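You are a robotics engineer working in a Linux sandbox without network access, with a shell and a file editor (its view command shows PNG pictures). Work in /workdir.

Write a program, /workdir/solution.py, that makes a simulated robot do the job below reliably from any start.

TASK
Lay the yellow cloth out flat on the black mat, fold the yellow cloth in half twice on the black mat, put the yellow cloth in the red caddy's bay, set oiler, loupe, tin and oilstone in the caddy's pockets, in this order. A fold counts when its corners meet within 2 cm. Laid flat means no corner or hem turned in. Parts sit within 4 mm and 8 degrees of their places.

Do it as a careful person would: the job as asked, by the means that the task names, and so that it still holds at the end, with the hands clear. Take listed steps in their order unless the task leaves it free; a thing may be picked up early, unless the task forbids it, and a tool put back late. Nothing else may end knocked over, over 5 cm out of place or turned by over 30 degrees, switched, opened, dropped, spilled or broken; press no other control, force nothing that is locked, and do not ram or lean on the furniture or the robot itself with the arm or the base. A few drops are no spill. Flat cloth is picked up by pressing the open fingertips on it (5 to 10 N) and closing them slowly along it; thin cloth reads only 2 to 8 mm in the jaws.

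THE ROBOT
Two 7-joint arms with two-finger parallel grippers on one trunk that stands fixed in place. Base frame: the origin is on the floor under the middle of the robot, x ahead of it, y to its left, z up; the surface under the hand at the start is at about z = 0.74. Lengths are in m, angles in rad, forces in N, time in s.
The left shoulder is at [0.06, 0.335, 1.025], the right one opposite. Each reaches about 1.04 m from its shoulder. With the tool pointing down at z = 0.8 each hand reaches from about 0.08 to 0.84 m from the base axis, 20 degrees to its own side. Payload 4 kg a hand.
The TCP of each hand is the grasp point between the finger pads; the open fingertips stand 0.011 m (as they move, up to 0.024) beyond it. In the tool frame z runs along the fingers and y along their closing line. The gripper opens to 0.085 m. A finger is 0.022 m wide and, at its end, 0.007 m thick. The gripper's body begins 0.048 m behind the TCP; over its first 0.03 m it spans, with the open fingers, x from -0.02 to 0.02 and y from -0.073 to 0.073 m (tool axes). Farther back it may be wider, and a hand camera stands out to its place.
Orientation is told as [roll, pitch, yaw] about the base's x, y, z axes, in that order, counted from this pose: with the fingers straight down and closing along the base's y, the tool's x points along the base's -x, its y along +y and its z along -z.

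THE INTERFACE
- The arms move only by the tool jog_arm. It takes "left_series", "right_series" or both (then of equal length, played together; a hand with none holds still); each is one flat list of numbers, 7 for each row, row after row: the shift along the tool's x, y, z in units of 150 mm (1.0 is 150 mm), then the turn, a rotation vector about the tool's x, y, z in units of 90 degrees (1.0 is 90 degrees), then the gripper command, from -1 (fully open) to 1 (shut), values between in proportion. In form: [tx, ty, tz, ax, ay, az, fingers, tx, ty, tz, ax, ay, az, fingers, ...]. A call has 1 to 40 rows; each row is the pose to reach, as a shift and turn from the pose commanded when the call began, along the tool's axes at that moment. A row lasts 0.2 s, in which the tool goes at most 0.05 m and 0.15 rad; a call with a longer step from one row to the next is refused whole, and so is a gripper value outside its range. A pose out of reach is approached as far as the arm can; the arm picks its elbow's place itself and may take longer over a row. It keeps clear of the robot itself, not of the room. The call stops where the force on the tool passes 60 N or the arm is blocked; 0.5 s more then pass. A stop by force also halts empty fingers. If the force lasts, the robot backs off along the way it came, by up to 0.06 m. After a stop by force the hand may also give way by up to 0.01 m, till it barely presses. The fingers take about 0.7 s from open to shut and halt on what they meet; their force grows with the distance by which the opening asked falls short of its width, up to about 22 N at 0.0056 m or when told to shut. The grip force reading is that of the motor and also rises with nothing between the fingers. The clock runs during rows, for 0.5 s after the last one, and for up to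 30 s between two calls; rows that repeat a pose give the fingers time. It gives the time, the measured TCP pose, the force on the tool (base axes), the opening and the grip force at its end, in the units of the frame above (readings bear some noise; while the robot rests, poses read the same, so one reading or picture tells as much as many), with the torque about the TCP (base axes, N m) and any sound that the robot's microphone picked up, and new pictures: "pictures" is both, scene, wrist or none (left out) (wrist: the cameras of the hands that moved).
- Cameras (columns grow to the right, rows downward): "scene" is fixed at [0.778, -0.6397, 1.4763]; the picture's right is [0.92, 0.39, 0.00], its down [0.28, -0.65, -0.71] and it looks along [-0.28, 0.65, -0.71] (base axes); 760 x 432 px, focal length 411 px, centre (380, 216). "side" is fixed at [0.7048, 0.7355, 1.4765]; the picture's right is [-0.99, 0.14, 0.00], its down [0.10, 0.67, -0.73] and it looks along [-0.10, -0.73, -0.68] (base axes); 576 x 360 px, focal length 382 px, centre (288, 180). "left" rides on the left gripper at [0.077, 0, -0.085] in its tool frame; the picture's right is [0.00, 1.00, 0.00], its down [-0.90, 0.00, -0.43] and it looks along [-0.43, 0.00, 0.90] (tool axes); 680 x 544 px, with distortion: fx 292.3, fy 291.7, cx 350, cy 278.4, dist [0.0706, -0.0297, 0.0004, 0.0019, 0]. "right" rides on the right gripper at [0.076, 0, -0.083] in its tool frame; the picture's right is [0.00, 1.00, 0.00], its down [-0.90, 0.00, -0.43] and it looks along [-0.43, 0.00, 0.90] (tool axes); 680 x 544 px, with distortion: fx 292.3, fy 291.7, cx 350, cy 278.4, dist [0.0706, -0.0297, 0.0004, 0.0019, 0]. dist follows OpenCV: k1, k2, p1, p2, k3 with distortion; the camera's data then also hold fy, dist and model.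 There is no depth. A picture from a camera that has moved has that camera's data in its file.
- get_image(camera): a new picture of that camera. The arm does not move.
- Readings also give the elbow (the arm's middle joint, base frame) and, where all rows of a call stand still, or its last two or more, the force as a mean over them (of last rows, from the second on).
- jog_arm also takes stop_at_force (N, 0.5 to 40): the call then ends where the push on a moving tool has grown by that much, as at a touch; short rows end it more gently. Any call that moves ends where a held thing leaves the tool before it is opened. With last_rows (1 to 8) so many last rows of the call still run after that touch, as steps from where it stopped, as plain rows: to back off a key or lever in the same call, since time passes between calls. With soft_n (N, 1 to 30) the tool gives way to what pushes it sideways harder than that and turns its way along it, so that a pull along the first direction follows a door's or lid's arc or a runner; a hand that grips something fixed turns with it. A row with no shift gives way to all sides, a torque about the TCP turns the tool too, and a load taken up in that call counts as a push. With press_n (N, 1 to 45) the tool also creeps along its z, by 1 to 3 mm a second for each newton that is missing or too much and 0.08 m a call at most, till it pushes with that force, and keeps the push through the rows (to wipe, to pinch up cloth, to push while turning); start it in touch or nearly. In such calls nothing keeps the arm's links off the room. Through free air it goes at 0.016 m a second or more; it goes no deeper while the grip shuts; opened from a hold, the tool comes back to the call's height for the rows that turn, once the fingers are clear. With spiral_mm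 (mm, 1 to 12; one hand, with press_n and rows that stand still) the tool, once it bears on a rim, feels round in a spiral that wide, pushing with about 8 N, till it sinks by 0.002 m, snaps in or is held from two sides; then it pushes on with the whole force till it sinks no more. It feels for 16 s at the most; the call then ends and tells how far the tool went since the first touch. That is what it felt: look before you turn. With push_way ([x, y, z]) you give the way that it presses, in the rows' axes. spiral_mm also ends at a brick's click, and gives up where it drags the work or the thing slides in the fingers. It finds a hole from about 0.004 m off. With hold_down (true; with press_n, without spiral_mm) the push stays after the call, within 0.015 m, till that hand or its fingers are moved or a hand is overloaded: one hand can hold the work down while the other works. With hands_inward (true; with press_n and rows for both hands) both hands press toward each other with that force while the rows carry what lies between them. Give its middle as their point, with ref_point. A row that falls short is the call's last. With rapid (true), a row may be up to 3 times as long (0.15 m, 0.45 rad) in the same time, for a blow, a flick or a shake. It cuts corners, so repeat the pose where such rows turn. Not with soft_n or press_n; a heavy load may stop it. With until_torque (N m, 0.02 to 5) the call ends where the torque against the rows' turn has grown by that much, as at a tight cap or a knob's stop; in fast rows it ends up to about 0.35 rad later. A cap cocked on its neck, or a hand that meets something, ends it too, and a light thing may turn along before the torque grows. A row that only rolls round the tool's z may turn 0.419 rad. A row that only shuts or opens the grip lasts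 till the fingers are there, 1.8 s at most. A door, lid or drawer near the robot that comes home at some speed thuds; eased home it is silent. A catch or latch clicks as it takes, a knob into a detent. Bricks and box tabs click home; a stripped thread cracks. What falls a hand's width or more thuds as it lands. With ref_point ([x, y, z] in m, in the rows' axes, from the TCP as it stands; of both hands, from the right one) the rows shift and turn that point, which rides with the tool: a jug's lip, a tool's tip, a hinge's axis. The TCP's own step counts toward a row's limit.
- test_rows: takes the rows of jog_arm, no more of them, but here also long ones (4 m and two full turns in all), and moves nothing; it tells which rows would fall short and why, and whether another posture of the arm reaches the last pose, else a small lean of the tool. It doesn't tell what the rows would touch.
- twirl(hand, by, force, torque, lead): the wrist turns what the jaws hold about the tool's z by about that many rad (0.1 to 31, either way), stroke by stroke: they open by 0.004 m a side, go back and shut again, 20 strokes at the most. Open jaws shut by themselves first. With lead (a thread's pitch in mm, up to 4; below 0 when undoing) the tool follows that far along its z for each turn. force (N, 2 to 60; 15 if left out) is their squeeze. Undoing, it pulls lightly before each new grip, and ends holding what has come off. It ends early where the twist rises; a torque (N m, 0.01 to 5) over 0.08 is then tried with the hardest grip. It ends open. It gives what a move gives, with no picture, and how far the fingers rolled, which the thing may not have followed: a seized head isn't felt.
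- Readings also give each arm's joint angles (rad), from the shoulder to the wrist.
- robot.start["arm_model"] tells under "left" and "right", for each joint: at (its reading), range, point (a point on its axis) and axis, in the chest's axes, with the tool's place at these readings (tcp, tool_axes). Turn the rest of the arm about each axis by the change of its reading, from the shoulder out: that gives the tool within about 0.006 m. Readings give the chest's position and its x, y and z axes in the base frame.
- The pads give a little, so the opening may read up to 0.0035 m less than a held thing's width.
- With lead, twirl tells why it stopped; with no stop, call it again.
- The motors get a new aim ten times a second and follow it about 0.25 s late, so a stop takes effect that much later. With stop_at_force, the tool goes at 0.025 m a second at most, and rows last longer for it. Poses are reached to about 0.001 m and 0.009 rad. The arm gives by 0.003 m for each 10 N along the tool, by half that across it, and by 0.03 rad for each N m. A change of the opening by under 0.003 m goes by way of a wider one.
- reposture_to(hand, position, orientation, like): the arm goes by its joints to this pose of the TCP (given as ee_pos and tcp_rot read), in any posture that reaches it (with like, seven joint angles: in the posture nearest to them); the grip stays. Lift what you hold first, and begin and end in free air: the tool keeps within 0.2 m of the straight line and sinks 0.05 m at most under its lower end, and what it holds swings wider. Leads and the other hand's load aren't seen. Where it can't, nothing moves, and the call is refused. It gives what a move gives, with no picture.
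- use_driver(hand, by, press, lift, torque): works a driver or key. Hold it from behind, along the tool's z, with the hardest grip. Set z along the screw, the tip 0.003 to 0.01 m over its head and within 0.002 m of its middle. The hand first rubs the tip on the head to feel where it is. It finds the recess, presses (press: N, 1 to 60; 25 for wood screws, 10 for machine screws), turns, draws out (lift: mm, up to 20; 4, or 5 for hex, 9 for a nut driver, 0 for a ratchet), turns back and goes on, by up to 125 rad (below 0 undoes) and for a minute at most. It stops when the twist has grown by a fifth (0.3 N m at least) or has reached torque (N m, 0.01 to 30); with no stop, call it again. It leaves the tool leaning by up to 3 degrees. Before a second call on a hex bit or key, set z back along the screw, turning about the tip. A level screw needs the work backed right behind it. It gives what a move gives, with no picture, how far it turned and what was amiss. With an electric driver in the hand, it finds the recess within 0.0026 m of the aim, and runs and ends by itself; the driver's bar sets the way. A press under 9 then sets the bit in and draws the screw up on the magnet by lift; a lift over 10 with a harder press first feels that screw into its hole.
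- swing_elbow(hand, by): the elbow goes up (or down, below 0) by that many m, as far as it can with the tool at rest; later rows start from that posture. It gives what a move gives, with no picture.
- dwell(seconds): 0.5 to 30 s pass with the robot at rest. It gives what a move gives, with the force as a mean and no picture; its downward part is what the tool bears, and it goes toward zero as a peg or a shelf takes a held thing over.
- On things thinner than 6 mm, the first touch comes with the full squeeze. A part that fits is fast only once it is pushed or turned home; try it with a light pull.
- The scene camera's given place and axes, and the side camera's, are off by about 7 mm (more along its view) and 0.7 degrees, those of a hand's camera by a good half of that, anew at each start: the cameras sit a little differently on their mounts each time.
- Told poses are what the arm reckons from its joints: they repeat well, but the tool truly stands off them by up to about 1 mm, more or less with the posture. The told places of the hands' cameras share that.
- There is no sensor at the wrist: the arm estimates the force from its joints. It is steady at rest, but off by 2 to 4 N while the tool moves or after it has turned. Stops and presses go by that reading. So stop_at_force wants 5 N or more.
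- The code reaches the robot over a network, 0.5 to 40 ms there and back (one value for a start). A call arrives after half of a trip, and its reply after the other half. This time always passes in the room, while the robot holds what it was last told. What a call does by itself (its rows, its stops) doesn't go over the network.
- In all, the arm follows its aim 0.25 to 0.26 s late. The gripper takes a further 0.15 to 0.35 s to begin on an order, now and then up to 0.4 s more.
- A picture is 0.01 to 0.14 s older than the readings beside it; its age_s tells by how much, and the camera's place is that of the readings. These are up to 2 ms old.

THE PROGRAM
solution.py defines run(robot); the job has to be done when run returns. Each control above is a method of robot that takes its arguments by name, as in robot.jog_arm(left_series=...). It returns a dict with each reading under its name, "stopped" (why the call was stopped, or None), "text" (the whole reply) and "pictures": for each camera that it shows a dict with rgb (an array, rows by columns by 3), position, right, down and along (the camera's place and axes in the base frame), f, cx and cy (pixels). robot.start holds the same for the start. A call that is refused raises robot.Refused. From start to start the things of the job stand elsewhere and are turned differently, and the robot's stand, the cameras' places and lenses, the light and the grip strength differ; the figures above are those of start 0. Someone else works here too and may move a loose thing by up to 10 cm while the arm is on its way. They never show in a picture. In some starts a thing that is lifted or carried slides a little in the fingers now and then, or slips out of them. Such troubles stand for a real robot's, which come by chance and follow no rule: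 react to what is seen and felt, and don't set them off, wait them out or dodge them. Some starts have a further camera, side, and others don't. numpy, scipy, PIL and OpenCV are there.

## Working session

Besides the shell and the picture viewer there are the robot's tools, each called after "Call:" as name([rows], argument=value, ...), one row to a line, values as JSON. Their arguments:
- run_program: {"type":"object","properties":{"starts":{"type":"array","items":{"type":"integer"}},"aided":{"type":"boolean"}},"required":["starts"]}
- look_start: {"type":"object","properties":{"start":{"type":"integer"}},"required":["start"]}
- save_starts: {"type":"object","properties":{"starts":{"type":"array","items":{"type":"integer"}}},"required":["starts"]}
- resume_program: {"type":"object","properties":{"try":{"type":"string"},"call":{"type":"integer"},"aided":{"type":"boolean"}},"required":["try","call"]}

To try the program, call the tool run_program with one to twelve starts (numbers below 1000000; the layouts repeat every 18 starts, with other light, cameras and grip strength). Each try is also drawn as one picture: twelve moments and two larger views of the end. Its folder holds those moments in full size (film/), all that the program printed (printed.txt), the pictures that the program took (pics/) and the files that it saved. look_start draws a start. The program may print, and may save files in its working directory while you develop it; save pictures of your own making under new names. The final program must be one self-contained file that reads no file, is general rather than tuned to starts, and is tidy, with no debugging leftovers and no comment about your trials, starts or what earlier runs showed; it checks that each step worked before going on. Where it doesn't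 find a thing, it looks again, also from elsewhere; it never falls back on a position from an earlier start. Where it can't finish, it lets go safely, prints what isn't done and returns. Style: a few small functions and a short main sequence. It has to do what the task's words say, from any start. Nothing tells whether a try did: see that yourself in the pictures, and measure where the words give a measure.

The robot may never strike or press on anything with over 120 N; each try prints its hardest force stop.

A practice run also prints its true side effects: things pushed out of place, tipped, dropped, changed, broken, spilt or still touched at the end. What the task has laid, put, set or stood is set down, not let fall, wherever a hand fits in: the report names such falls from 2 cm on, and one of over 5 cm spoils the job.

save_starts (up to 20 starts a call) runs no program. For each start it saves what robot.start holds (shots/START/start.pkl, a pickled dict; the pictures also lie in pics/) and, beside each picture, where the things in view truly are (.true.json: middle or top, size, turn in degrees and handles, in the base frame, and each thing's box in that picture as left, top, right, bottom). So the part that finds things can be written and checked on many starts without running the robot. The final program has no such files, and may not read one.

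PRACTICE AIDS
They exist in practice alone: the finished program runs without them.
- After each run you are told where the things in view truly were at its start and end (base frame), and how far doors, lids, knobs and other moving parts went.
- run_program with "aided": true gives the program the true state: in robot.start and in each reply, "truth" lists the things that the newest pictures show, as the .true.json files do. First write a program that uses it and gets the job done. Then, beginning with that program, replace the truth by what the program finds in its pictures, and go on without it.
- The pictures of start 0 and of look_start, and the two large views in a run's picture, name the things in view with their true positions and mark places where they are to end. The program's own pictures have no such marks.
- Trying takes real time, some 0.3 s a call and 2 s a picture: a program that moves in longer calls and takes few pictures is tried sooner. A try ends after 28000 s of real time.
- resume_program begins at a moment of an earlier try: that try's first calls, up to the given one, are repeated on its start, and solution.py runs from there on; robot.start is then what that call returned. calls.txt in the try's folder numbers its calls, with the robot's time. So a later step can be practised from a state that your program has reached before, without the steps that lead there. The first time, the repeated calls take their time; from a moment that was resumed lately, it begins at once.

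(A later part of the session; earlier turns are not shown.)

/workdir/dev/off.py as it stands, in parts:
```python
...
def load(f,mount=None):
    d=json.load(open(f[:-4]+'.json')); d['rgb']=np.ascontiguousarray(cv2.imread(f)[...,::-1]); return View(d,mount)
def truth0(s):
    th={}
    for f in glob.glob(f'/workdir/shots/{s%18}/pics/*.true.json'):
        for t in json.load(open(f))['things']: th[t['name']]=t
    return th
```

```bash
cd /workdir; cat dev/d_cloth.py
```

```text
# ---------------------------------------------------------------- seeing the cloth

def resampled(outline, step=0.002):
    closed = ndimage.gaussian_filter1d(outline, 1.5, axis=0, mode="wrap")
    closed = np.vstack([closed, closed[:1]])
    run = np.concatenate([[0], np.cumsum(np.linalg.norm(np.diff(closed, axis=0), axis=1))])
    ticks = np.arange(0, run[-1], step)
    return np.stack([np.interp(ticks, run, closed[:, k]) for k in (0, 1)], 1)


def cloth_outline(view, near, half=0.4, step=0.001):
    """The outline of the broadest yellow patch, a point every 2 mm, or None."""
    plan = Plan(near, half, MAT_Z + 0.002, step)
    mask = np.uint8(view.sample(plan.points, hue_mask(view.rgb, 33, 68, 0.4, 45)) > 0.5)
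    broad = cv2.distanceTransform(mask, cv2.DIST_L2, 3) * step
    if broad.max() < 0.016:
        return None
    labels = cv2.connectedComponents(mask)[1]
    return resampled(plan.outlines(labels == labels.flat[broad.argmax()])[0])


def look_at_cloth(rig, near, hand=None):
    view = look(rig, hand or nearest_hand(near), near, 0.46)
    outline = cloth_outline(view, near)
    LAST[:] = [view, np.r_[near[:2], 0], outline]  #DBG
    return outline


def openness(outline):
    return area(outline) / HEMS.prod()


def depth_in(outline, point):
    return cv2.pointPolygonTest(np.float32(outline), tuple(map(float, point)), True)


def on_mat(mat, outline, margin=0.004):
    return np.abs(to_frame(mat, outline)).max() < MAT_SIDE / 2 - margin


def corners_of(outline):
    """The four corners of a roughly oblong outline: near right, far right, far left, near left."""
    frame = box_of(outline)[0]
    local = to_frame([*frame[:2], wrap(frame[2], np.pi / 2)], outline)
    return outline[np.argmax(local @ np.array([[-1, 1, 1, -1], [-1, -1, 1, 1]]), axis=0)]


def misshape(outline, shapes):
    """By how much the outline's sides, corner to corner, differ from the nearest of these oblongs."""
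    corners = corners_of(outline)
    sides = np.linalg.norm(corners - np.roll(corners, -1, 0), axis=1) + 0.004
    return min(np.abs(sides - np.tile(shape, 2)[::way]).max() for shape in shapes for way in (1, -1))


def lies_flat(mat, outline):
    dbg("FLAT?", round(openness(outline), 3), round(misshape(outline, [HEMS]), 4), on_mat(mat, outline))  #DBG
    return on_mat(mat, outline) and openness(outline) > 0.96 and misshape(outline, [HEMS]) < 0.009


class Tip:
    """A point of the cloth's outline, with the outline's inner angle there and the way inward."""

    def __init__(self, outline, index, arm=14):
        self.outline, self.index = outline, index % len(outline)
        self.point = outline[self.index]
        start = bearing(outline[(index + arm) % len(outline)] - self.point)
        self.angle = (bearing(outline[self.index - arm] - self.point) - start) % (2 * np.pi)
        self.inward = start + self.angle / 2

    def spot(self, heading, gap):
        """The nearest place at which both open fingertips are on the cloth."""
        finger = leftward(direction(heading)) * (gap / 2 + 0.002)
        for depth, swerve in itertools.product(np.arange(0.016, 0.038, 0.002), (0, -0.2, 0.2, -0.4, 0.4)):
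            spot = self.point + depth * direction(self.inward + swerve)
            if min(depth_in(self.outline, spot + side * finger) for side in (-1, 1)) > 0.003:
                return spot
        return self.point + 0.02 * direction(self.inward)


def tips_of(outline, widest=2.5):
    tips = [Tip(outline, index) for index in range(len(outline))]
    least = ndimage.minimum_filter1d([tip.angle for tip in tips], 21, mode="wrap")
    return [tip for tip, angle in zip(tips, least) if tip.angle == angle < widest]


def hem_doubt(first, second):
    """How little the outline from one tip on to the next looks like a whole hem with two clean corners."""
    run = np.roll(first.outline, -first.index, 0)[:(second.index - first.index) % len(first.outline)]
    chord = second.point - first.point
    bulge = np.abs((run - first.point) @ leftward(unit(chord))).max()
    length = np.linalg.norm(chord) + 0.004
    misfit = max(HEMS[0] - length, 0) / 0.02 + max(length - HEMS[1], 0) / 0.006
    skew = sum(max((tip.angle - 1.65) / 0.3, (1.45 - tip.angle) / 0.6, 0) ** 2 for tip in (first, second))
    return misfit ** 2 + (bulge / 0.014) ** 2 + skew


def pairs_to_try(outline, held):
    """Pairs of tips to lift the cloth by, best first: likely hems, then tips that lie far apart."""
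    ranked = []
    for first, second in itertools.permutations(tips_of(outline), 2):
        length = np.linalg.norm(first.point - second.point)
        again = all(any(np.linalg.norm(tip.point - xy) < 0.06 for xy in held) for tip in (first, second))
        doubt = hem_doubt(first, second) + again * (20 if openness(outline) < 0.65 else 3) + 8 * (len(held) == 1)
        if doubt < (9 if openness(outline) < 0.75 else 20):
            ranked.append((doubt - 20, True, (first, second)))
        if first.angle < second.angle and length > 0.19:
            cost = 20 - 30 * length + 20 * again + max(first.angle, 1.6) + max(second.angle, 1.6)
            if length < 0.35:
                ranked.append((cost, False, (first, second)))
            elif second.angle > 1.15:
                # Held on its diagonal, the cloth would fold with one free corner hiding the other.
                beside = [Tip(outline, second.index + step) for step in (-38, 38)]
                ranked += [(cost + abs(tip.angle - np.pi), False, (first, tip)) for tip in beside]
    return sorted(ranked, key=lambda entry: entry[0])


# ---------------------------------------------------------------- handling the cloth

# The cloth is lifted to `hang` plus `over`, turned by `turn`, and drawn down over `run` along `way` to `end`.
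Lay = namedtuple("Lay", "end way run hang turn over", defaults=[0.0])


def finger_reach(gap):
    """How far the fingertips stand beyond the TCP."""
    return 0.025 - 2.4 * max(gap - 0.012, 0) ** 2


def tips_at(p):
    return p[:3] + finger_reach(p[6]) * tool_axes(p)[:, 2]


def on_tips(hand, xy, z, heading, gap, way=None):
    """The pose, leaning as reach requires, with the fingertips at xy and their lowest edge at z."""
    way = direction(outward(hand, xy)) if way is None else way
    for lean in np.arange(0, 1.5, 0.02):
        p = pose(xy, z, heading, gap, lean * way)
        axes = tool_axes(p)
        p[:3] -= finger_reach(gap) * axes[:, 2]
        p[2] += np.abs(axes[2, :2]) @ [0.011, 0.007 + gap / 2]
        if reachable(hand, p):
            break
    return p


def level_pinch(hand, xy, heading, gap, turn=0.0):
    """A pose with both fingertips level on the cloth, the wrist free to turn on by `turn`."""
    out = outward(hand, xy)
    twist = wrap(heading - out, np.pi)
    way = direction(out + twist)
    p = on_tips(hand, xy, MAT_Z, out + wrap(twist + turn / 2, np.pi) - turn / 2, gap, way)
    return on_tips(hand, xy + way * min(0.04 * np.linalg.norm(p[4:6]), 0.008), MAT_Z, p[3], gap, way)


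def tip_pinch(hand, tip, gap, turn=0.0):
    """A pose to pinch across a tip, turned off that as little as reach allows."""
    out = outward(hand, tip.point)
    for heading in out + wrap(tip.inward - out, np.pi) * np.linspace(1, 0, 11):
        p = level_pinch(hand, tip.spot(heading, gap), heading, gap, turn)
        if np.linalg.norm(p[4:6]) < 0.55:
            break
    return p


def feasible(stations, obstacles):
    """Whether the hands can take each of these sets of poses, clear of each other and of the things about."""
    for poses in stations:
        for hand, p in poses.items():
            too_flat = p[2] < MAT_Z + 0.06 and np.linalg.norm(p[4:6]) > MAX_LEAN
            if too_flat or not reachable(hand, p) or clearance(body(hand, p), obstacles) < 0.003:
                return False
        if len(poses) == 2 and arms_apart(poses) < 0.008:
            return False
    return True


def carry(rig, stations, **options):
    return rig.move({hand: [poses[hand] for poses in stations] for hand in stations[0]}, **options)


def raised(poses, dz, gap=None):
    return {hand: changed(p, dz=dz, gap=gap) if dz < 0.04 else leaned(hand, changed(p, dz=dz, gap=gap))
            for hand, p in poses.items()}


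def middle_of(poses):
    return np.mean([tips_at(p)[:2] for p in poses.values()], axis=0)


def moved(poses, place, turn, height):
    """The poses shifted and turned as one, so that the middle of their fingertips is at this place."""
    return {hand: on_tips(hand, from_frame([*place, turn], tips_at(p)[:2] - middle_of(poses)),
                          MAT_Z + height, p[3] + turn, p[6]) for hand, p in poses.items()}


def lay_stations(poses, lay):
    """The way up until the cloth hangs free, and the slanting way down that draws it out."""
    start, top = lay.end - lay.run * lay.way, lay.hang + lay.over
    up = [moved(poses, middle_of(poses), 0, part * top) for part in (0.5, 1)]
    up += [moved(poses, start + part * (middle_of(poses) - start), (1 - part) * lay.turn, top) for part in (0.5, 0)]
    down = [moved(poses, start + part * lay.run * lay.way, lay.turn, height * lay.hang + 0.003)
            for part, height in ((0, 1), (0.33, 0.76), (0.9, 0.1), (1, 0))]
    return up, down


def can_lay(poses, lay, obstacles):
    return feasible([poses, raised(poses, 0.12)], obstacles) and feasible(sum(lay_stations(poses, lay), []), obstacles)


def holding(rig, hands):
    return [hand for hand in hands if 0.0005 < rig.gap(hand) < 0.016]


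def touch_down(rig, poses):
    """Bring the open fingertips down to the cloth; false if they meet something under it."""
    rig.travel({**{other(hand): aside(other(hand), p) for hand, p in poses.items()}, **raised(poses, 0.12)})
    carry(rig, [raised(poses, 0.055)], speed=0.12)
    return carry(rig, [raised(poses, dz) for dz in (0.03, 0.006)], stop_at_force=10)


def pinch(rig, poses):
    """Press the open fingertips on the cloth, shut them along it and lift a little; true if all hands hold it."""
    if touch_down(rig, poses):
        rows = {}
        for hand, p in poses.items():
            gaps = np.concatenate([[p[6]] * 3, np.arange(p[6], 0.003, -0.0035), [0] * 3])
            rows[hand] = [changed(rig.pose(hand), dz=finger_reach(gap) - finger_reach(p[6]), gap=gap) for gap in gaps]
        rig.play(rows, press_n=9.5)
        if len(holding(rig, poses)) == len(poses):
            carry(rig, [raised(poses, 0.03, gap=0)], speed=0.04)
            if len(holding(rig, poses)) == len(poses):
                return True
    dbg("PINCH FAILED")  #DBG
    let_go(rig, poses)
    return False


def let_go(rig, hands):
    """Open and rise; gives the places of the fingertips."""
    poses = {hand: rig.pose(hand) for hand in hands}
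    gap = max([PINCH_GAP] + [rig.gap(hand) + 0.008 for hand in hands if rig.grip[hand] == 0])
    carry(rig, [raised(poses, 0, gap)])
    carry(rig, [raised(poses, dz, gap) for dz in (0.015, 0.035, 0.12)])
    return [tips_at(p)[:2] for p in poses.values()]


def lay_out(rig, mat, hands, lay):
    """Lay the held cloth down and let go; a hand that is left holding it alone trails it over the mat."""
    up, down = lay_stations({hand: rig.pose(hand) for hand in hands}, lay)
    speed = 0.04 + 0.45 * lay.hang
    if not (carry(rig, up, speed=speed, hold=3) and carry(rig, down, speed=speed)):
        dbg("SLIP", rig.state["stopped"])  #DBG
        left = holding(rig, hands)
        if len(hands) == 2 and len(left) == 1:
            rig.go(other(left[0]), aside(other(left[0]), mat))
            return lay_out(rig, mat, left, trail(mat, left[0], rig.pose(left[0])))
    return let_go(rig, hands)


# ---------------------------------------------------------------- spreading

def side_of(mat):
    """1 if the mat lies to the left, else -1."""
    return 1 if nearest_hand(mat) == "left" else -1


def trail(mat, hand, p):
    """A one-handed lay along the mat's diagonal."""
    way = direction(mat[2] + side_of(mat) * np.pi / 4)
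    way, run = (way, 0.44) if hand == nearest_hand(mat) else (-way, 0.25)
    end = mat[:2] + 0.18 * way
    return Lay(end, way, run, 0.39, outward(hand, end) - p[3], 0.12)


def plan_drape(mat, tips, is_hem, gap, obstacles):
    """Pinch poses at two tips and the lay that is to follow, or None if the hands cannot do it."""
    plans = []
    for left, right in (tips, tips[::-1]):
        line = left.point - right.point
        if is_hem:
            body_beyond = (left.outline.mean(0) - right.point) @ leftward(line) < 0
            way, run = direction(mat[2]) * (-1 if body_beyond else 1), 0.335
            end = from_frame(mat, [-0.165 if body_beyond else 0.14, -0.025 * side_of(mat)])
        else:
            way, run = direction(mat[2] - side_of(mat) * np.pi / 4), 0.29
            end = mat[:2] + 0.04 * way
        across = bearing(leftward(way)) % np.pi
        poses = {hand: tip_pinch(hand, tip, gap, wrap(across - bearing(line))) for hand, tip in zip(HANDS, (left, right))}
        lay = Lay(end, way, run, 0.305, wrap(across - bearing(tips_at(poses["left"]) - tips_at(poses["right"]))))
        if abs(lay.turn) < 2.2 and can_lay(poses, lay, obstacles):
            plans.append((max(np.linalg.norm(p[4:6]) for p in poses.values()) + 0.1 * abs(lay.turn), poses, lay))
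    return min(plans, key=lambda plan: plan[0])[1:] if plans else None


def spread_hands(rig, by):
    line = unit(rig.pose("left")[:2] - rig.pose("right")[:2])
    return {hand: leaned(hand, changed(rig.pose(hand), shift=side * by / 2 * line)) for hand, side in zip(HANDS, (1, -1))}


def pull_taut(rig, most, obstacles):
    """Move the hands apart until the cloth between them pulls, then ease off."""
    for part in (1, 0.6, 0.2):
        if feasible([spread_hands(rig, part * most)], obstacles):
            carry(rig, [spread_hands(rig, part * most)], speed=0.01, stop_at_force=5)
            break
    carry(rig, [spread_hands(rig, -0.004)])
    dbg("TAUT", most, np.linalg.norm(rig.pose("left")[:2] - rig.pose("right")[:2]))  #DBG


def drape(rig, mat, outline, held, gap, obstacles):
    """Let the cloth hang between both hands and lay it out; gives where they let go, None without a fit pair of tips."""
    for cost, is_hem, tips in pairs_to_try(outline, held)[:10]:
        plan = plan_drape(mat, tips, is_hem, gap, obstacles)
        dbg("PAIR", round(cost, 2), is_hem, [(np.round(t.point, 3).tolist(), round(t.angle, 2)) for t in tips], plan is not None)  #DBG
        if plan:
            dbg_cloth(f"{'hem' if is_hem else 'far'} {cost:.1f}", *LAST, [tips_at(p) for p in plan[0].values()])  #DBG
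            if not pinch(rig, plan[0]):
                return []
            length = np.linalg.norm(tips[0].point - tips[1].point)
            pull_taut(rig, np.clip((0.3 if is_hem else 0.39) - length, 0.005, 0.08), obstacles)
            return lay_out(rig, mat, HANDS, plan[1]) if len(holding(rig, HANDS)) == 2 else let_go(rig, HANDS)
    return None


def shake_out(rig, mat, outline, held, gap, obstacles, skip=0):
    """Let the cloth hang from one hand by an outlying tip and trail it over the mat."""
    away = np.mean(held or outline, axis=0)
    plans = []
    for hand in (nearest_hand(mat), other(nearest_hand(mat))):
        for tip in sorted(tips_of(outline, np.pi), key=lambda tip: 0.04 * tip.angle - np.linalg.norm(tip.point - away)):
            poses = {hand: tip_pinch(hand, tip, gap)}
            if feasible([poses], obstacles + [0, 0, 0, 0.008]):
                plans.append((hand, poses))
    if not plans:
        raise Failure("no hand can get at the cloth")
    hand, poses = plans[skip % len(plans)]
    dbg_cloth("one", *LAST, [tips_at(poses[hand])])  #DBG
    return lay_out(rig, mat, [hand], trail(mat, hand, poses[hand])) if pinch(rig, poses) else []


def smooth(rig, mat, outline, way, obstacles):
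    """Draw the cloth over the mat by its near (-1) or far (1) corners, which pulls the wrinkles out."""
    corners = corners_of(outline)
    leading = corners[[3, 0] if way < 0 else [2, 1]]
    spots = [corner + 0.036 * unit(corners.mean(0) - corner) for corner in leading]
    poses = {hand: on_tips(hand, spot, MAT_Z, outward(hand, spot), 0.02) for hand, spot in zip(HANDS, spots)}
    turn = wrap(mat[2] + np.pi / 2 - bearing(leading[0] - leading[1]))
    dbg_cloth(f"drag {way}", *LAST, spots)  #DBG
    for reach in ((-0.158, -0.145, -0.13) if way < 0 else (0.14, 0.12, 0.1)):
        ends = moved(poses, from_frame(mat, [reach, -0.025 * side_of(mat)]), turn, 0.0)
        if feasible([poses, ends], obstacles):
            if touch_down(rig, poses):
                carry(rig, [raised(poses, -0.0005)], speed=0.02, hold=1)
                halfway = moved(poses, (middle_of(poses) + middle_of(ends)) / 2, turn / 2, 0.0)
                carry(rig, [raised(halfway, -0.0005), raised(ends, -0.0005)], speed=0.05)
            carry(rig, [raised({hand: rig.pose(hand) for hand in HANDS}, dz) for dz in (0.02, 0.12)])
            return


def spread(rig, mat, near):
    """Work the cloth until it lies flat on the near part of the mat; gives its outline."""
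    held, drags, misses, stalls = [], 0, 0, 0
    for _ in range(14):
        outline = look_at_cloth(rig, near)
        obstacles = true_obstacles()
        nearer_half = to_frame(mat, box_of(outline)[0][:2])[0] < -0.015
        if lies_flat(mat, outline) and nearer_half:
            return outline
        square_on = abs(wrap(box_of(outline)[0][2] - mat[2], np.pi / 2)) < 0.3
        if openness(outline) > 0.84 and square_on and drags < (2 if nearer_half else 3):
            smooth(rig, mat, outline, 1 if nearer_half else -1, obstacles)
            held, drags = [], drags + 1
            continue
        gap = PINCH_GAP + 0.007 * (misses % 3)
        stalls = stalls + 1 if len(held) == 2 and openness(outline) < 0.58 and not misses else stalls * (len(held) == 2)
        ends = drape(rig, mat, outline, held, gap, obstacles) if on_mat(mat, outline.mean(0)) and stalls < 3 else None
        if ends is None:
            ends = shake_out(rig, mat, outline, held, gap, obstacles, misses)
        held, drags, misses = ends or held, 0, 0 if ends else misses + 1
        near = mat if ends else near
    raise Failure("the cloth could not be laid flat")


# ---------------------------------------------------------------- folding

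def fold_once(rig, mat, outline, obstacles):
    """Pinch the middles of the side hems, so that the halves hang together, and lay them down."""
    corners = corners_of(outline)
    middles = corners[2:].mean(0), corners[:2].mean(0)
    line = unit(middles[0] - middles[1])
    poses = {}
    for hand, middle, side in zip(HANDS, middles, (1, -1)):
        spot = middle - side * (0.016 - depth_in(outline, middle)) * line
        poses[hand] = level_pinch(hand, spot, bearing(line), 0.055)
    lay = Lay(from_frame(mat, [0.0, -0.025 * side_of(mat)]), direction(mat[2]), 0.19, 0.145,
              wrap(mat[2] + np.pi / 2 - bearing(line)))
    dbg_cloth(f"fold1 {can_lay(poses, lay, obstacles)}", *LAST, [tips_at(p) for p in poses.values()])  #DBG
    return can_lay(poses, lay, obstacles) and pinch(rig, poses) and lay_out(rig, mat, HANDS, lay)


def fold_again(rig, mat, outline, obstacles):
    """Pinch the strip across its middle, so that its ends hang together, and lay it down."""
    corners, hand = corners_of(outline), nearest_hand(mat)
    across = bearing(corners[2:].mean(0) - corners[:2].mean(0)) - np.pi / 2
    poses = {hand: level_pinch(hand, corners.mean(0), across, 0.07)}
    lay = Lay(from_frame(mat, [-0.06, 0.03]), leftward(direction(mat[2])), 0.2, 0.16, wrap(mat[2] - across))
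    dbg_cloth(f"fold2 {misshape(outline, [HEMS * [0.5, 1], HEMS * [1, 0.5]]):.3f}", *LAST, [tips_at(p) for p in poses.values()])  #DBG
    return can_lay(poses, lay, obstacles) and pinch(rig, poses) and lay_out(rig, mat, [hand], lay)


def stow(rig, mat, outline, bay, obstacles):
    """Take the folded cloth by its four corners together and lay it in the bay."""
    corners = corners_of(outline)
    inward = bearing(corners[2] - corners[0])
    way = -direction(bay[2] + np.pi / 4)
    poses = {"right": level_pinch("right", corners[0] + 0.034 * direction(inward), inward, 0.04)}
    lay = Lay(bay[:2] + 0.072 * way, way, 0.22, 0.195, wrap(bearing(-way) - inward), 0.03)
    dbg_cloth(f"stow {misshape(outline, [HEMS / 2]):.3f}", *LAST, [tips_at(p) for p in poses.values()])  #DBG
    return can_lay(poses, lay, obstacles) and pinch(rig, poses) and lay_out(rig, mat, ["right"], lay)
```

```bash
cd /workdir; cat dev/ev.py dev/seq.py dev/off.py; ls runs; python3 dev/ev.py 010; grep -n "MISS" runs/010_start0/log.txt | head -8 | cut -c1-420
```

```text
import sys,glob,re
# ev.py run : one line of events per try
for f in sorted(glob.glob(f'/workdir/runs/{sys.argv[1]}*/log.txt')):
    out=[]; L=open(f).read().split('\n')
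    for i,l in enumerate(L):
        if l.startswith('CLOTH'):
            m=re.match(r'CLOTH (\S*).*\]\] (\S+)',l); out.append(f'|{float(m[2])*100:.0f} {m[1]}')
        elif l.startswith('PINCH FAILED'): out.append('FAIL')
        elif l.startswith('SLIP'): out.append('SLIP')
        elif l.startswith('UNWIND'): out.append('UNWIND')
        elif ' MISS ' in l: out.append('MISS')
        elif "'press_n'" in l: out.append('('+','.join(f'{float(g)*1000:.1f}' for g in re.findall(r'gap=(\S+)',l))+')')
    print(f.split('/')[3],' '.join(out))
import sys,glob,cv2,numpy as np
# seq.py width cols dirs... : one block of rows per try
w,cols=int(sys.argv[1]),int(sys.argv[2]); rows=[]
for d in sys.argv[3:]:
    d,_,k=d.partition(':')
    fs=sorted(glob.glob(f'/workdir/runs/{d}/d*.jpg'))
    if k: fs=eval(f'fs[{k}]')
    ims=[cv2.resize(cv2.imread(f),(w,w),interpolation=cv2.INTER_AREA) for f in fs]
    for f,i in zip(fs,ims): cv2.putText(i,d.split('start')[1]+'/'+f[-6:-4],(2,11),0,0.4,(0,255,0),1)
    while len(ims)%cols: ims.append(ims[0]*0)
    rows+=[np.hstack(ims[i:i+cols]) for i in range(0,len(ims),cols)]
cv2.imwrite('/tmp/m.png',np.vstack(rows))
# offline helpers
import json,glob,os,sys,re
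import cv2,numpy as np
src=''.join(open('/workdir/dev/'+f).read() for f in ('a_head.py','b_motion.py','c_vision.py','d_cloth.py','e_parts.py') if os.path.exists('/workdir/dev/'+f))
exec(src)
def dbg(*a): pass
def load(f,mount=None):
    d=json.load(open(f[:-4]+'.json')); d['rgb']=np.ascontiguousarray(cv2.imread(f)[...,::-1]); return View(d,mount)
def truth0(s):
    th={}
    for f in glob.glob(f'/workdir/shots/{s%18}/pics/*.true.json'):
        for t in json.load(open(f))['things']: th[t['name']]=t
    return th
002_start0
003_start0
003_start13
003_start7
004_start0
004_start1
004_start12
004_start2
004_start4
004_start6
004_start8
004_start9
005_start0
005_start12
005_start13
005_start3
005_start4
005_start6
005_start8
005_start9
006_start8
007_start8
008_start8
009_start0
009_start1
009_start10
009_start12
009_start2
009_start3
009_start4
009_start5
009_start6
009_start7
009_start8
009_start9
010_start0
010_start1
010_start12
010_start2
010_start3
010_start4
010_start5
010_start6
010_start8
010_start9
010_start0 |28 one (2.4) |43 far (6.5,6.5) MISS |35 hem (29.5,31.2) FAIL |35 hem (5.3,4.3) MISS |75 hem (2.9,5.5) MISS |85 drag |91 drag |98 drag |97 fold1 (10.8,10.8) MISS |50 fold2 (31.7) FAIL |45 stow (3.6) MISS |34 end
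010_start1 |25 one (2.3) MISS |54 far (3.9,3.5) MISS |64 hem (2.3,2.0) MISS |81 hem (0.0,4.7) FAIL MISS |80 hem (2.3,2.3) MISS |72 hem (2.3,2.3) |81 hem (4.7,1.6) MISS |77 hem (5.1,5.5) MISS |85 hem (6.2,2.3) MISS |84 drag |89 drag |100 fold1 (4.7,4.3) MISS |46 fold2 (3.5) MISS |24 stow (3.9) MISS |27 end
010_start12 |22 one (4.1) |22 one (2.9) MISS |33 far (2.4,5.5) MISS |38 hem (2.9,1.9) MISS |69 hem (4.1,3.6) MISS |69 far (4.3,2.9) MISS |39 far (1.7,1.9) MISS |48 one (5.3) MISS |32 far (6.0,4.1) MISS |31 far (4.3,0.0) FAIL MISS |33 hem (2.9,1.7) MISS FAIL |34 hem (4.1,6.7) MISS MISS MISS |31 far (3.6,1.9) MISS |27 one (3.1)
010_start2 |23 one (7.2) |24 one (2.0) MISS
010_start3 |25 one (8.8) |42 far (3.2,8.0) MISS |50 hem (7.6,0.0) FAIL MISS |49 far (3.2,6.8) MISS FAIL |45 hem (3.6,3.2) MISS MISS |38 hem (2.4,8.0) MISS |50 one (2.8) MISS |31 far (7.6,6.8) MISS |40 one (2.8) MISS
010_start4 |20 one (2.8) |29 far (1.6,5.2) MISS MISS MISS |40 far (8.0,3.2) MISS |28 far (8.0,5.6) MISS |23 one (4.8) MISS |38 far (4.4,4.8) MISS |33 far (8.4,7.6) MISS |61 far (2.4,3.2) MISS |43 far (7.2,2.4) MISS |36 one (2.4) MISS
010_start5 |24 one (5.9) MISS |27 far (8.0,2.8) MISS |31 far (1.8,1.8) MISS |49 hem (4.6,2.8) MISS |40 one (3.8) MISS |37 far (1.8,2.8) MISS |40 hem (3.5,3.5) MISS |71 hem (3.5,2.8) MISS |68 far (2.4,7.7) MISS |51 hem (2.4,4.9) MISS |77 hem (2.8,8.8) MISS |70 hem (4.9,8.4) MISS |73 hem (18.5,18.9) FAIL |74 hem (3.5,4.9) MISS
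010_start6 |23 one (2.1) |30 far (5.6,2.1) MISS MISS MISS |33 far (4.6,8.0) MISS |40 hem (5.9,2.1) MISS |43 one (2.4) MISS |34 far (1.8,2.1) MISS |44 far (2.4,3.2) MISS |40 far (3.2,7.7) MISS |37 one (7.3) MISS |32 far (13.3,8.4) |33 hem (22.7,22.7) FAIL |33 hem (3.5,3.8) MISS |70 hem (8.4,4.6) MISS FAIL |70 hem (8.4,5.3) MISS
010_start8 |28 one (2.9) MISS |34 far (2.9,2.3) MISS |46 hem (2.0,2.3) MISS |79 hem (2.9,6.8) MISS |84 hem (2.0,2.3) MISS |85 hem (2.9,2.0) MISS |84 hem (2.0,2.9) MISS |85 hem (2.9,6.8) MISS FAIL |82 hem (34.5,33.5) FAIL |82 hem (7.2,2.3) MISS |76 hem (2.9,6.8) MISS |86 drag |94 drag |95 drag
010_start9 |24 one (2.0) |44 far (3.1,3.1) MISS |30 hem (0.0,3.5) FAIL MISS |30 hem (2.3,2.7) MISS |62 far (2.3,3.1) MISS |39 hem (22.2,21.5) FAIL |40 hem (2.7,2.3) MISS |72 hem (2.0,3.9) MISS |66 hem (2.0,4.3) MISS |64 hem (3.5,9.0) MISS |69 hem (5.5,2.3) MISS |73 hem (4.3,5.1) MISS |69 hem (3.5,4.7) MISS |65 hem (2.3,2.3) MISS
35:  #38 t=94.9 real=198  | l [0.857, 0.3, 0.787, 0.582, 0.294, 0.191] gap=0.0036 F=[0.6, -1.0, -0.2] MISS 0.012 q=[0.122, 1.297, 0.0, 0.466, 0.248, 1.119, -0.784] | r [0.641, 0.151, 0.789, 0.978, 0.082, 0.128] gap=0.0041 F=[2.0, -0.1, -0.2] MISS 0.009 q=[0.6, 1.283, -0.342, 0.485, 0.295, 1.251, 0.227]
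62:  #59 t=151.0 real=400  | l [0.711, 0.242, 0.787, -1.165, -0.014, -0.003] gap=0.0019 F=[1.2, -0.6, -0.8] MISS 0.010 q=[0.003, 1.119, -0.358, 0.88, 0.34, 1.204, 0.867] | r [0.611, 0.055, 0.788, 0.741, -0.001, 0.001] gap=0.0043 F=[0.0, 1.1, -0.1] MISS 0.008 q=[0.529, 1.134, -0.234, 0.803, 0.223, 1.223, 0.033]
78:  #72 t=190.9 real=544  | l [0.739, 0.312, 0.787, 0.686, -0.009, -0.005] gap=0.0029 F=[2.3, -6.1, -2.0] MISS 0.010 q=[0.003, 1.15, -0.058, 0.747, 0.049, 1.253, -0.73] | r [0.748, 0.099, 0.788, -0.234, 0.515, -0.125] gap=0.0055 F=[0.2, 4.4, -1.4] MISS 0.011 q=[0.763, 1.306, 0.218, 0.527, 0.262, 1.021, -1.077]
120:  #109 t=276.8 real=719  | l [0.674, 0.304, 0.786, -1.578, -0.007, 0.002] gap=0.0103 F=[-2.0, 0.8, -1.0] MISS 0.007 q=[-0.148, 1.025, -0.424, 1.131, 0.414, 1.072, 1.286] | r [0.673, 0.041, 0.787, 1.557, 0.001, 0.038] gap=0.0108 F=[0.4, 1.7, -0.1] MISS 0.007 q=[0.466, 1.283, -0.321, 0.478, 0.281, 1.381, 0.949]
140:  #128 t=324.0 real=834  | r [0.614, 0.068, 0.787, 1.128, -0.008, -0.004] gap=0.0031 F=[1.2, -1.5, -1.2] MISS 0.010 q=[0.548, 1.175, -0.241, 0.714, 0.23, 1.279, 0.415]
```

```bash
cd /workdir; grep -n -A14 "CLOTH fold" runs/010_start0/log.txt | cut -c1-460
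```

```text
115:CLOTH fold1 True [[0.534, 0.024, 0.744], [0.809, 0.027, 0.744], [0.813, 0.319, 0.746], [0.538, 0.313, 0.748]] 0.97 0.751 hems [0.275, 0.292, 0.275, 0.289] {}
116-  #105 t=260.5 real=682  | r [0.673, 0.044, 0.884, 1.559, 0.05, 0.069] gap=0.0552 F=[-1.1, 0.0, -0.6] | l [0.677, 0.304, 0.883, -1.587, 0.002, 0.003] gap=0.0547 F=[-0.5, 2.9, 1.1]
117-  #106 t=261.6 real=683  | l [0.676, 0.304, 0.82, -1.587, 0.002, 0.003] gap=0.0552 F=[0.2, 1.9, 1.8] | r [0.673, 0.042, 0.819, 1.565, 0.014, 0.054] gap=0.0552 F=[-0.9, 0.1, -0.2]
118-  #107 t=264.3 real=686 {'stop_at_force': 10} | l [0.675, 0.304, 0.769, -1.578, -0.004, -0.009] gap=0.0547 F=[-0.9, 0.8, 1.7] | r [0.673, 0.044, 0.77, 1.557, 0.001, 0.038] gap=0.0552 F=[1.0, 1.3, 1.9]
119-  #108 t=275.4 real=715 {'press_n': 9.5} | l [0.677, 0.304, 0.769, -1.578, 0.003, -0.005] gap=0.0108 F=[-1.9, 0.2, 9.7] | r [0.673, 0.046, 0.769, 1.559, 0.003, 0.04] gap=0.0108 F=[0.6, 1.9, 9.3]
120-  #109 t=276.8 real=719  | l [0.674, 0.304, 0.786, -1.578, -0.007, 0.002] gap=0.0103 F=[-2.0, 0.8, -1.0] MISS 0.007 q=[-0.148, 1.025, -0.424, 1.131, 0.414, 1.072, 1.286] | r [0.673, 0.041, 0.787, 1.557, 0.001, 0.038] gap=0.0108 F=[0.4, 1.7, -0.1] MISS 0.007 q=[0.466, 1.283, -0.321, 0.478, 0.281, 1.381, 0.949]
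121-  #110 t=280.9 real=730  | l [0.528, 0.301, 0.912, -1.571, 0.002, 0.004] gap=0.0103 F=[-1.6, -0.4, -0.9] | r [0.53, 0.038, 0.913, 1.573, -0.002, -0.002] gap=0.0108 F=[0.2, 0.7, -0.7]
122-  #111 t=284.3 real=740  | l [0.718, 0.3, 0.771, -1.566, 0.002, -0.004] gap=0.0103 F=[-0.7, 0.7, 0.6] | r [0.718, 0.037, 0.773, 1.566, 0.125, 0.07] gap=0.0108 F=[-0.8, 1.3, 0.9]
123-  #112 t=285.6 real=744  | l [0.718, 0.3, 0.771, -1.566, 0.0, -0.004] gap=0.0384 F=[-0.3, 0.9, 0.1] | r [0.718, 0.037, 0.773, 1.566, 0.125, 0.07] gap=0.0377 F=[0.4, 1.7, -0.1]
124-  #113 t=286.9 real=746  | l [0.718, 0.3, 0.892, -1.566, 0.002, -0.005] gap=0.0384 F=[-1.5, 2.2, -0.2] | r [0.717, 0.037, 0.893, 1.569, 0.176, 0.1] gap=0.0377 F=[0.7, 0.3, -1.7]
125-  #114 t=290.0 real=749  | l [0.666, 0.206, 1.115, -0.208, 0.089, -0.017] gap=0.0847 F=[-1.0, -0.1, -0.8] | r [0.451, -0.165, 1.0, 0.409, 0.0, 0.0] gap=0.0852 F=[0.7, -0.5, 0.9]
126:CLOTH fold2 0.008 [[0.595, 0.023, 0.744], [0.62, 0.014, 0.753], [0.591, 0.306, 0.745], [0.603, 0.312, 0.754]] 0.5 0.758 hems [0.028, 0.294, 0.016, 0.289] {}
127-  #116 t=292.4 real=753  | r [0.45, -0.193, 1.0, 0.348, 0.0, 0.0] gap=0.0852 F=[0.8, 1.0, 0.8] | l [0.662, 0.167, 0.88, 0.026, -0.002, -0.002] gap=0.0701 F=[-1.8, -1.3, -1.0]
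128-  #117 t=293.6 real=755  | l [0.663, 0.167, 0.816, 0.025, -0.002, -0.002] gap=0.0701 F=[-1.7, -1.6, 0.6]
129-  #118 t=296.1 real=758 {'stop_at_force': 10} | l [0.664, 0.167, 0.765, 0.035, 0.005, 0.002] gap=0.0701 F=[0.1, 0.8, -1.7]
130-  #119 t=301.4 real=780 {'press_n': 9.5} | l [0.667, 0.166, 0.769, 0.035, 0.014, 0.002] gap=0.0317 F=[-0.3, 1.8, -1.4] stopped in row 16 (left hand): the held thing left the tool; the commanded pose is now the measured one
131-PINCH FAILED
132-  #120 t=306.9 real=797  | l [0.667, 0.166, 0.769, 0.035, 0.014, 0.002] gap=0.0379 F=[0.3, 1.7, -1.6]
133-  #121 t=308.8 real=800  | l [0.668, 0.165, 0.89, 0.035, 0.017, 0.003] gap=0.0396 F=[0.5, 0.6, -2.2]
134-  #122 t=311.1 real=802  | l [0.666, 0.205, 1.113, -0.21, 0.085, -0.018] gap=0.0852 F=[0.5, -1.2, -0.6] | r [0.449, -0.165, 1.0, 0.411, -0.001, -0.002] gap=0.0852 F=[0.1, -0.4, 0.4]
135-CLOTH stow 0.116 [[0.601, 0.038, 0.744], [0.621, 0.034, 0.754], [0.595, 0.288, 0.745], [0.607, 0.293, 0.753]] 0.45 0.773 hems [0.023, 0.255, 0.015, 0.255] {}
136-  #124 t=313.5 real=807  | l [0.45, 0.428, 1.0, 0.238, 0.008, -0.003] gap=0.0852 F=[1.5, 0.9, -1.2] | r [0.621, 0.067, 0.887, 1.124, 0.005, -0.002] gap=0.0403 F=[1.2, -1.1, -0.4]
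137-  #125 t=314.7 real=808  | r [0.618, 0.068, 0.822, 1.122, -0.005, 0.001] gap=0.0403 F=[0.0, 0.5, 0.7]
138-  #126 t=318.0 real=812 {'stop_at_force': 10} | r [0.619, 0.067, 0.772, 1.125, 0.003, 0.005] gap=0.0403 F=[0.8, -0.8, -0.5]
139-  #127 t=322.7 real=827 {'press_n': 9.5} | r [0.624, 0.068, 0.769, 1.126, 0.012, 0.002] gap=0.0036 F=[1.5, -1.8, 9.0]
140-  #128 t=324.0 real=834  | r [0.614, 0.068, 0.787, 1.128, -0.008, -0.004] gap=0.0031 F=[1.2, -1.5, -1.2] MISS 0.010 q=[0.548, 1.175, -0.241, 0.714, 0.23, 1.279, 0.415]
```

```bash
cd /workdir; python3 dev/seq.py 270 7 010_start8 010_start1
```

```text
(no output)
```

View /tmp/m.png

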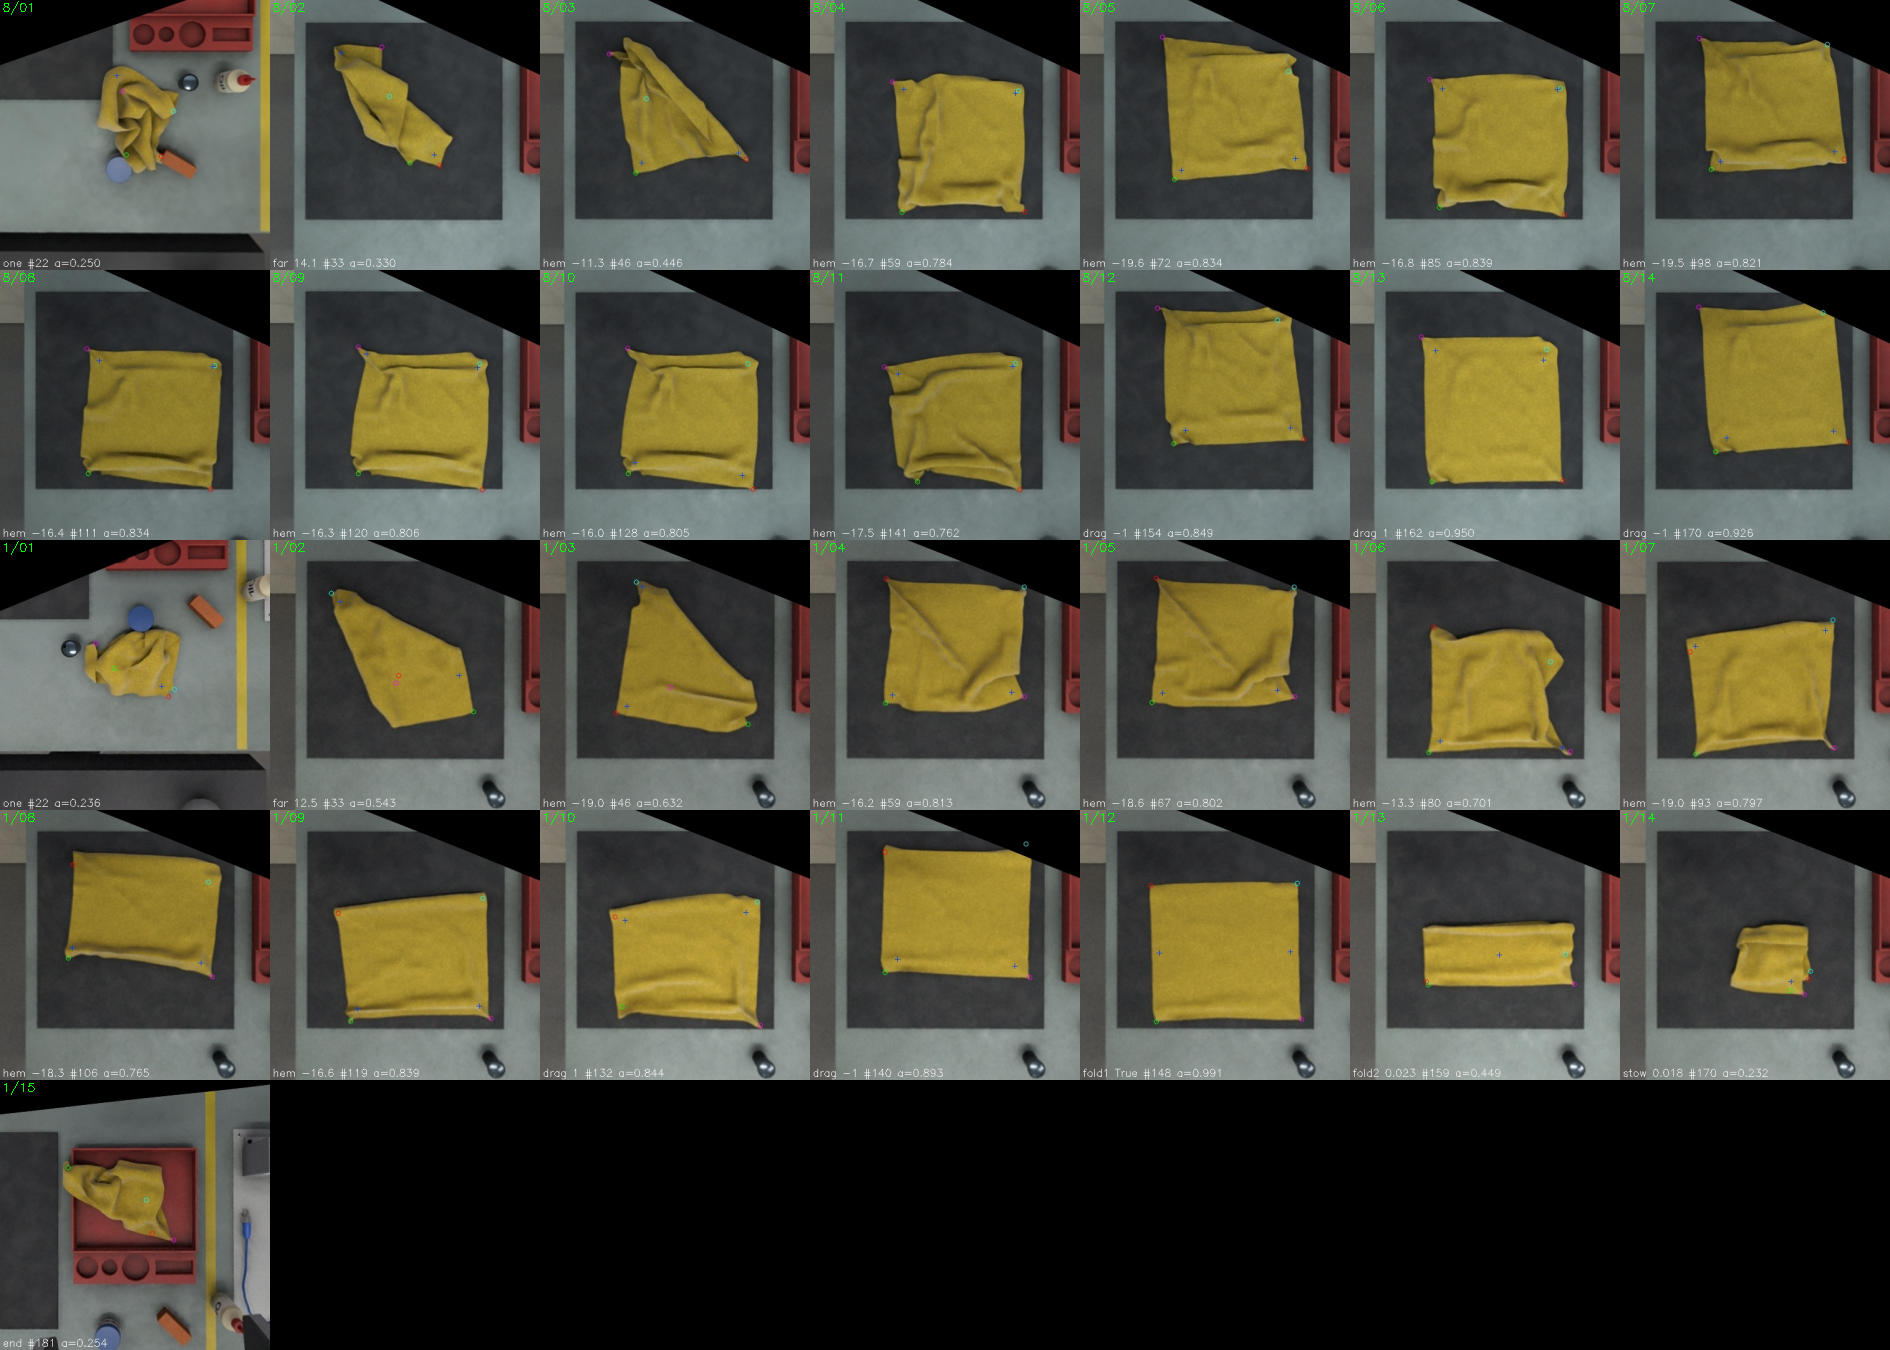

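```bash
cd /workdir; grep -h -E "^(mount|mat )" runs/010_start1/log.txt runs/010_start0/log.txt | cut -c1-250; sed -n 145,152p runs/010_start1/calls.txt | cut -c1-160; python3 - <<'E'
import pickle,json,glob
s=pickle.load(open('shots/0/start.pkl','rb'))
for h in ('left','right'):
    m=s['arm_model'][h]; print(m.keys() if isinstance(m,dict) else type(m))
    print([ (j['range']) for j in m['joints']] if 'joints' in m else m)
d=pickle.load(open('runs/010_start1/d14.pkl','rb')); print(d['truth'])
d=pickle.load(open('runs/010_start1/d13.pkl','rb')); print(d['truth'])
exec(open('dev/off.py').read())
print([tuple(truth0(s)['black mat']['top'][:2]) if 'top' in truth0(s)['black mat'] else tuple(truth0(s)['black mat']['centre'][:2]) for s in range(18)])
for k,v in truth0(1).items(): print(k,{a:b for a,b in v.items() if a not in('name','box')})
E
```

```text
mount [-0.0028, 0.0083, 0.0125, -0.0038, 0.0004, 0.0075, 0.6698, 0.0951, -0.0027] 482 0.31
mount [-0.011, -0.0022, -0.0013, -0.0016, -0.0038, -0.0001, 0.6702, 0.0969, 0.0033] 468 0.3
mat [0.6701787518057013, 0.09686381686772831, 0.0032871062758450414] {'name': 'black mat', 'top': [0.67, 0.095, 0.743], 'size': [0.396, 0.396], 'yaw': -90.0}
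mount [0.0055, -0.0048, 0.0015, -0.0036, 0.0008, 0.0043, 0.7213, 0.1947, 0.0009] 515 0.32
mount [-0.0065, 0.0069, -0.0036, -0.01, -0.0057, -0.0063, 0.7193, 0.1946, 0.0005] 468 0.26
mat [0.7193199657107437, 0.19457543181197462, 0.0005498381932834819] {'name': 'black mat', 'top': [0.72, 0.195, 0.743], 'size': [0.396, 0.396], 'yaw': -90.0}
145 367.6 s jog_arm
146 369.7 s jog_arm
147 371.4 s jog_arm
148 371.5 s get_image
149 375.8 s jog_arm
150 376.9 s jog_arm
151 379.4 s jog_arm
152 391.5 s jog_arm
dict_keys(['at', 'range', 'point', 'axis', 'slides', 'tcp', 'tool_axes'])
{'at': [-0.07889, 0.27559, -0.6442, 1.51634, 0.16755, 1.40237, 2.56528], 'range': [[-3.05433, 3.05433], [-2.19911, 2.19911], [-3.05433, 3.05433], [0.03491, 2.53073], [-3.05433, 3.05433], [-2.04204, 2.04204], [-3.05433, 3.05433]], 'point': [[0.06, 0.33, -0.1284], [0.0596, 0.3354, 0.0], [0.1161, 0.3462, 0.2024], [0.1699, 0.3454, 0.4059], [0.3392, 0.2282, 0.3726], [0.4268, 0.1713, 0.3551], [0.4272, 0.1711, 0.1877]], 'axis': [[0.0, 0.0, -1.0], [-0.0787, 0.9969, 0.0], [0.2712, 0.0214, 0.9623], [0.5131, 0.8426, -0.1634], [0.8279, -0.5361, -0.1649], [0.5437, 0.8393, 0.0011], [0.0029, -0.0005, -1.0]], 'slides': [False, False, False, False, False, False, False], 'tcp': [0.4276, 0.171, 0.0456], 'tool_axes': [[-1.0, -0.0015, -0.0029], [-0.0015, 1.0, -0.0006], [0.0029, -0.0005, -1.0]]}
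dict_keys(['at', 'range', 'point', 'axis', 'slides', 'tcp', 'tool_axes'])
{'at': [-0.4852, 0.56235, -0.98611, 1.49697, 0.47473, 1.33692, 2.60106], 'range': [[-3.05433, 3.05433], [-2.19911, 2.19911], [-3.05433, 3.05433], [0.03491, 2.53073], [-3.05433, 3.05433], [-2.04204, 2.04204], [-3.05433, 3.05433]], 'point': [[0.06, -0.33, -0.1284], [0.0575, -0.3348, 0.0], [0.1537, -0.3927, 0.178], [0.2506, -0.4398, 0.3588], [0.4222, -0.3303, 0.3135], [0.5105, -0.2772, 0.289], [0.5105, -0.277, 0.1215]], 'axis': [[0.0, 0.0, 1.0], [0.4663, 0.8846, 0.0], [-0.4716, 0.2486, -0.846], [-0.3668, 0.8172, 0.4446], [-0.8345, -0.5002, 0.2311], [-0.5142, 0.8577, -0.0002], [-0.0006, -0.0001, 1.0]], 'slides': [False, False, False, False, False, False, False], 'tcp': [0.5106, -0.277, -0.0205], 'tool_axes': [[-1.0, 0.0004, -0.0006], [0.0004, 1.0, 0.0001], [0.0006, 0.0001, -1.0]]}
{'name': 'yellow cloth', 'centre': [0.617, 0.066, 0.755], 'corners': [[0.542, -0.002, 0.747], [0.675, -0.005, 0.766], [0.675, 0.115, 0.752], [0.559, 0.145, 0.744]], 'top_z': 0.786, 'own_corners': [[0.572, -0.011, 0.744], [0.549, 0.025, 0.744], [0.542, -0.002, 0.747], [0.588, -0.015, 0.753]], 'lies_open': 0.24}
{'name': 'yellow cloth', 'centre': [0.628, 0.071, 0.749], 'corners': [[0.56, 0.211, 0.744], [0.562, -0.082, 0.748], [0.683, -0.075, 0.757], [0.675, 0.219, 0.745]], 'top_z': 0.77, 'own_corners': [[0.566, 0.214, 0.749], [0.56, 0.211, 0.744], [0.562, -0.082, 0.748], [0.621, -0.064, 0.752]], 'lies_open': 0.46}
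[(0.72, 0.195), (0.67, 0.095), (0.67, 0.145), (0.72, 0.095), (0.72, 0.195), (0.72, 0.195), (0.72, 0.245), (0.67, 0.145), (0.67, 0.045), (0.72, 0.095), (0.72, 0.045), (0.72, 0.195), (0.67, -0.355), (0.67, 0.145), (0.72, 0.095), (0.67, 0.195), (0.72, 0.195), (0.72, 0.145)]
yellow cloth {'centre': [0.387, -0.197, 0.756], 'corners': [[0.313, -0.264, 0.741], [0.432, -0.287, 0.753], [0.415, -0.1, 0.741], [0.363, -0.1, 0.752]], 'top_z': 0.787, 'own_corners': [[0.313, -0.264, 0.741], [0.369, -0.156, 0.741], [0.421, -0.118, 0.762], [0.328, -0.276, 0.744]], 'lies_open': 0.25}
black mat {'top': [0.67, 0.095, 0.743], 'size': [0.396, 0.396], 'yaw': -90.0}
red caddy's bay {'top': [0.732, -0.26, 0.744], 'size': [0.232, 0.192], 'yaw': -90.0}
black loupe {'centre': [0.413, -0.075, 0.76], 'size': [0.033, 0.033, 0.04], 'yaw': -11.0, 'tilt': 0, 'foot_top_z': [0.74, 0.78]}
small oiler {'centre': [0.525, -0.432, 0.799], 'size': [0.04, 0.04, 0.118], 'yaw': 89.0, 'tilt': 0, 'foot_top_z': [0.74, 0.858]}
marking blue tin {'centre': [0.468, -0.208, 0.756], 'size': [0.05, 0.05, 0.032], 'yaw': -169.0, 'tilt': 0, 'foot_top_z': [0.74, 0.772]}
orange oilstone {'centre': [0.483, -0.337, 0.752], 'size': [0.07, 0.025, 0.025], 'yaw': 46.0, 'tilt': 0, 'foot_top_z': [0.74, 0.765]}
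red caddy {'centre': [0.7, -0.26, 0.755], 'size': [0.24, 0.264, 0.03], 'yaw': -90.0, 'tilt': 0, 'foot_top_z': [0.74, 0.77]}
blue plug {'centre': [0.682, -0.567, 0.751], 'size': [0.015, 0.015, 0.055], 'yaw': -90.0, 'tilt': 90, 'foot_top_z': [0.743, 0.758]}
blue lead {'centre': [0.562, -0.525, 0.746], 'corners': [[0.496, -0.498, 0.745], [0.495, -0.553, 0.745], [0.655, -0.567, 0.751], [0.655, -0.483, 0.751]], 'top_z': 0.751}
yellow plug {'centre': [0.682, -0.633, 0.751], 'size': [0.015, 0.015, 0.055], 'yaw': -90.0, 'tilt': 90, 'foot_top_z': [0.743, 0.758]}
yellow lead {'centre': [0.562, -0.675, 0.746], 'corners': [[0.493, -0.653, 0.745], [0.495, -0.702, 0.745], [0.655, -0.717, 0.751], [0.655, -0.633, 0.751]], 'top_z': 0.751}
```

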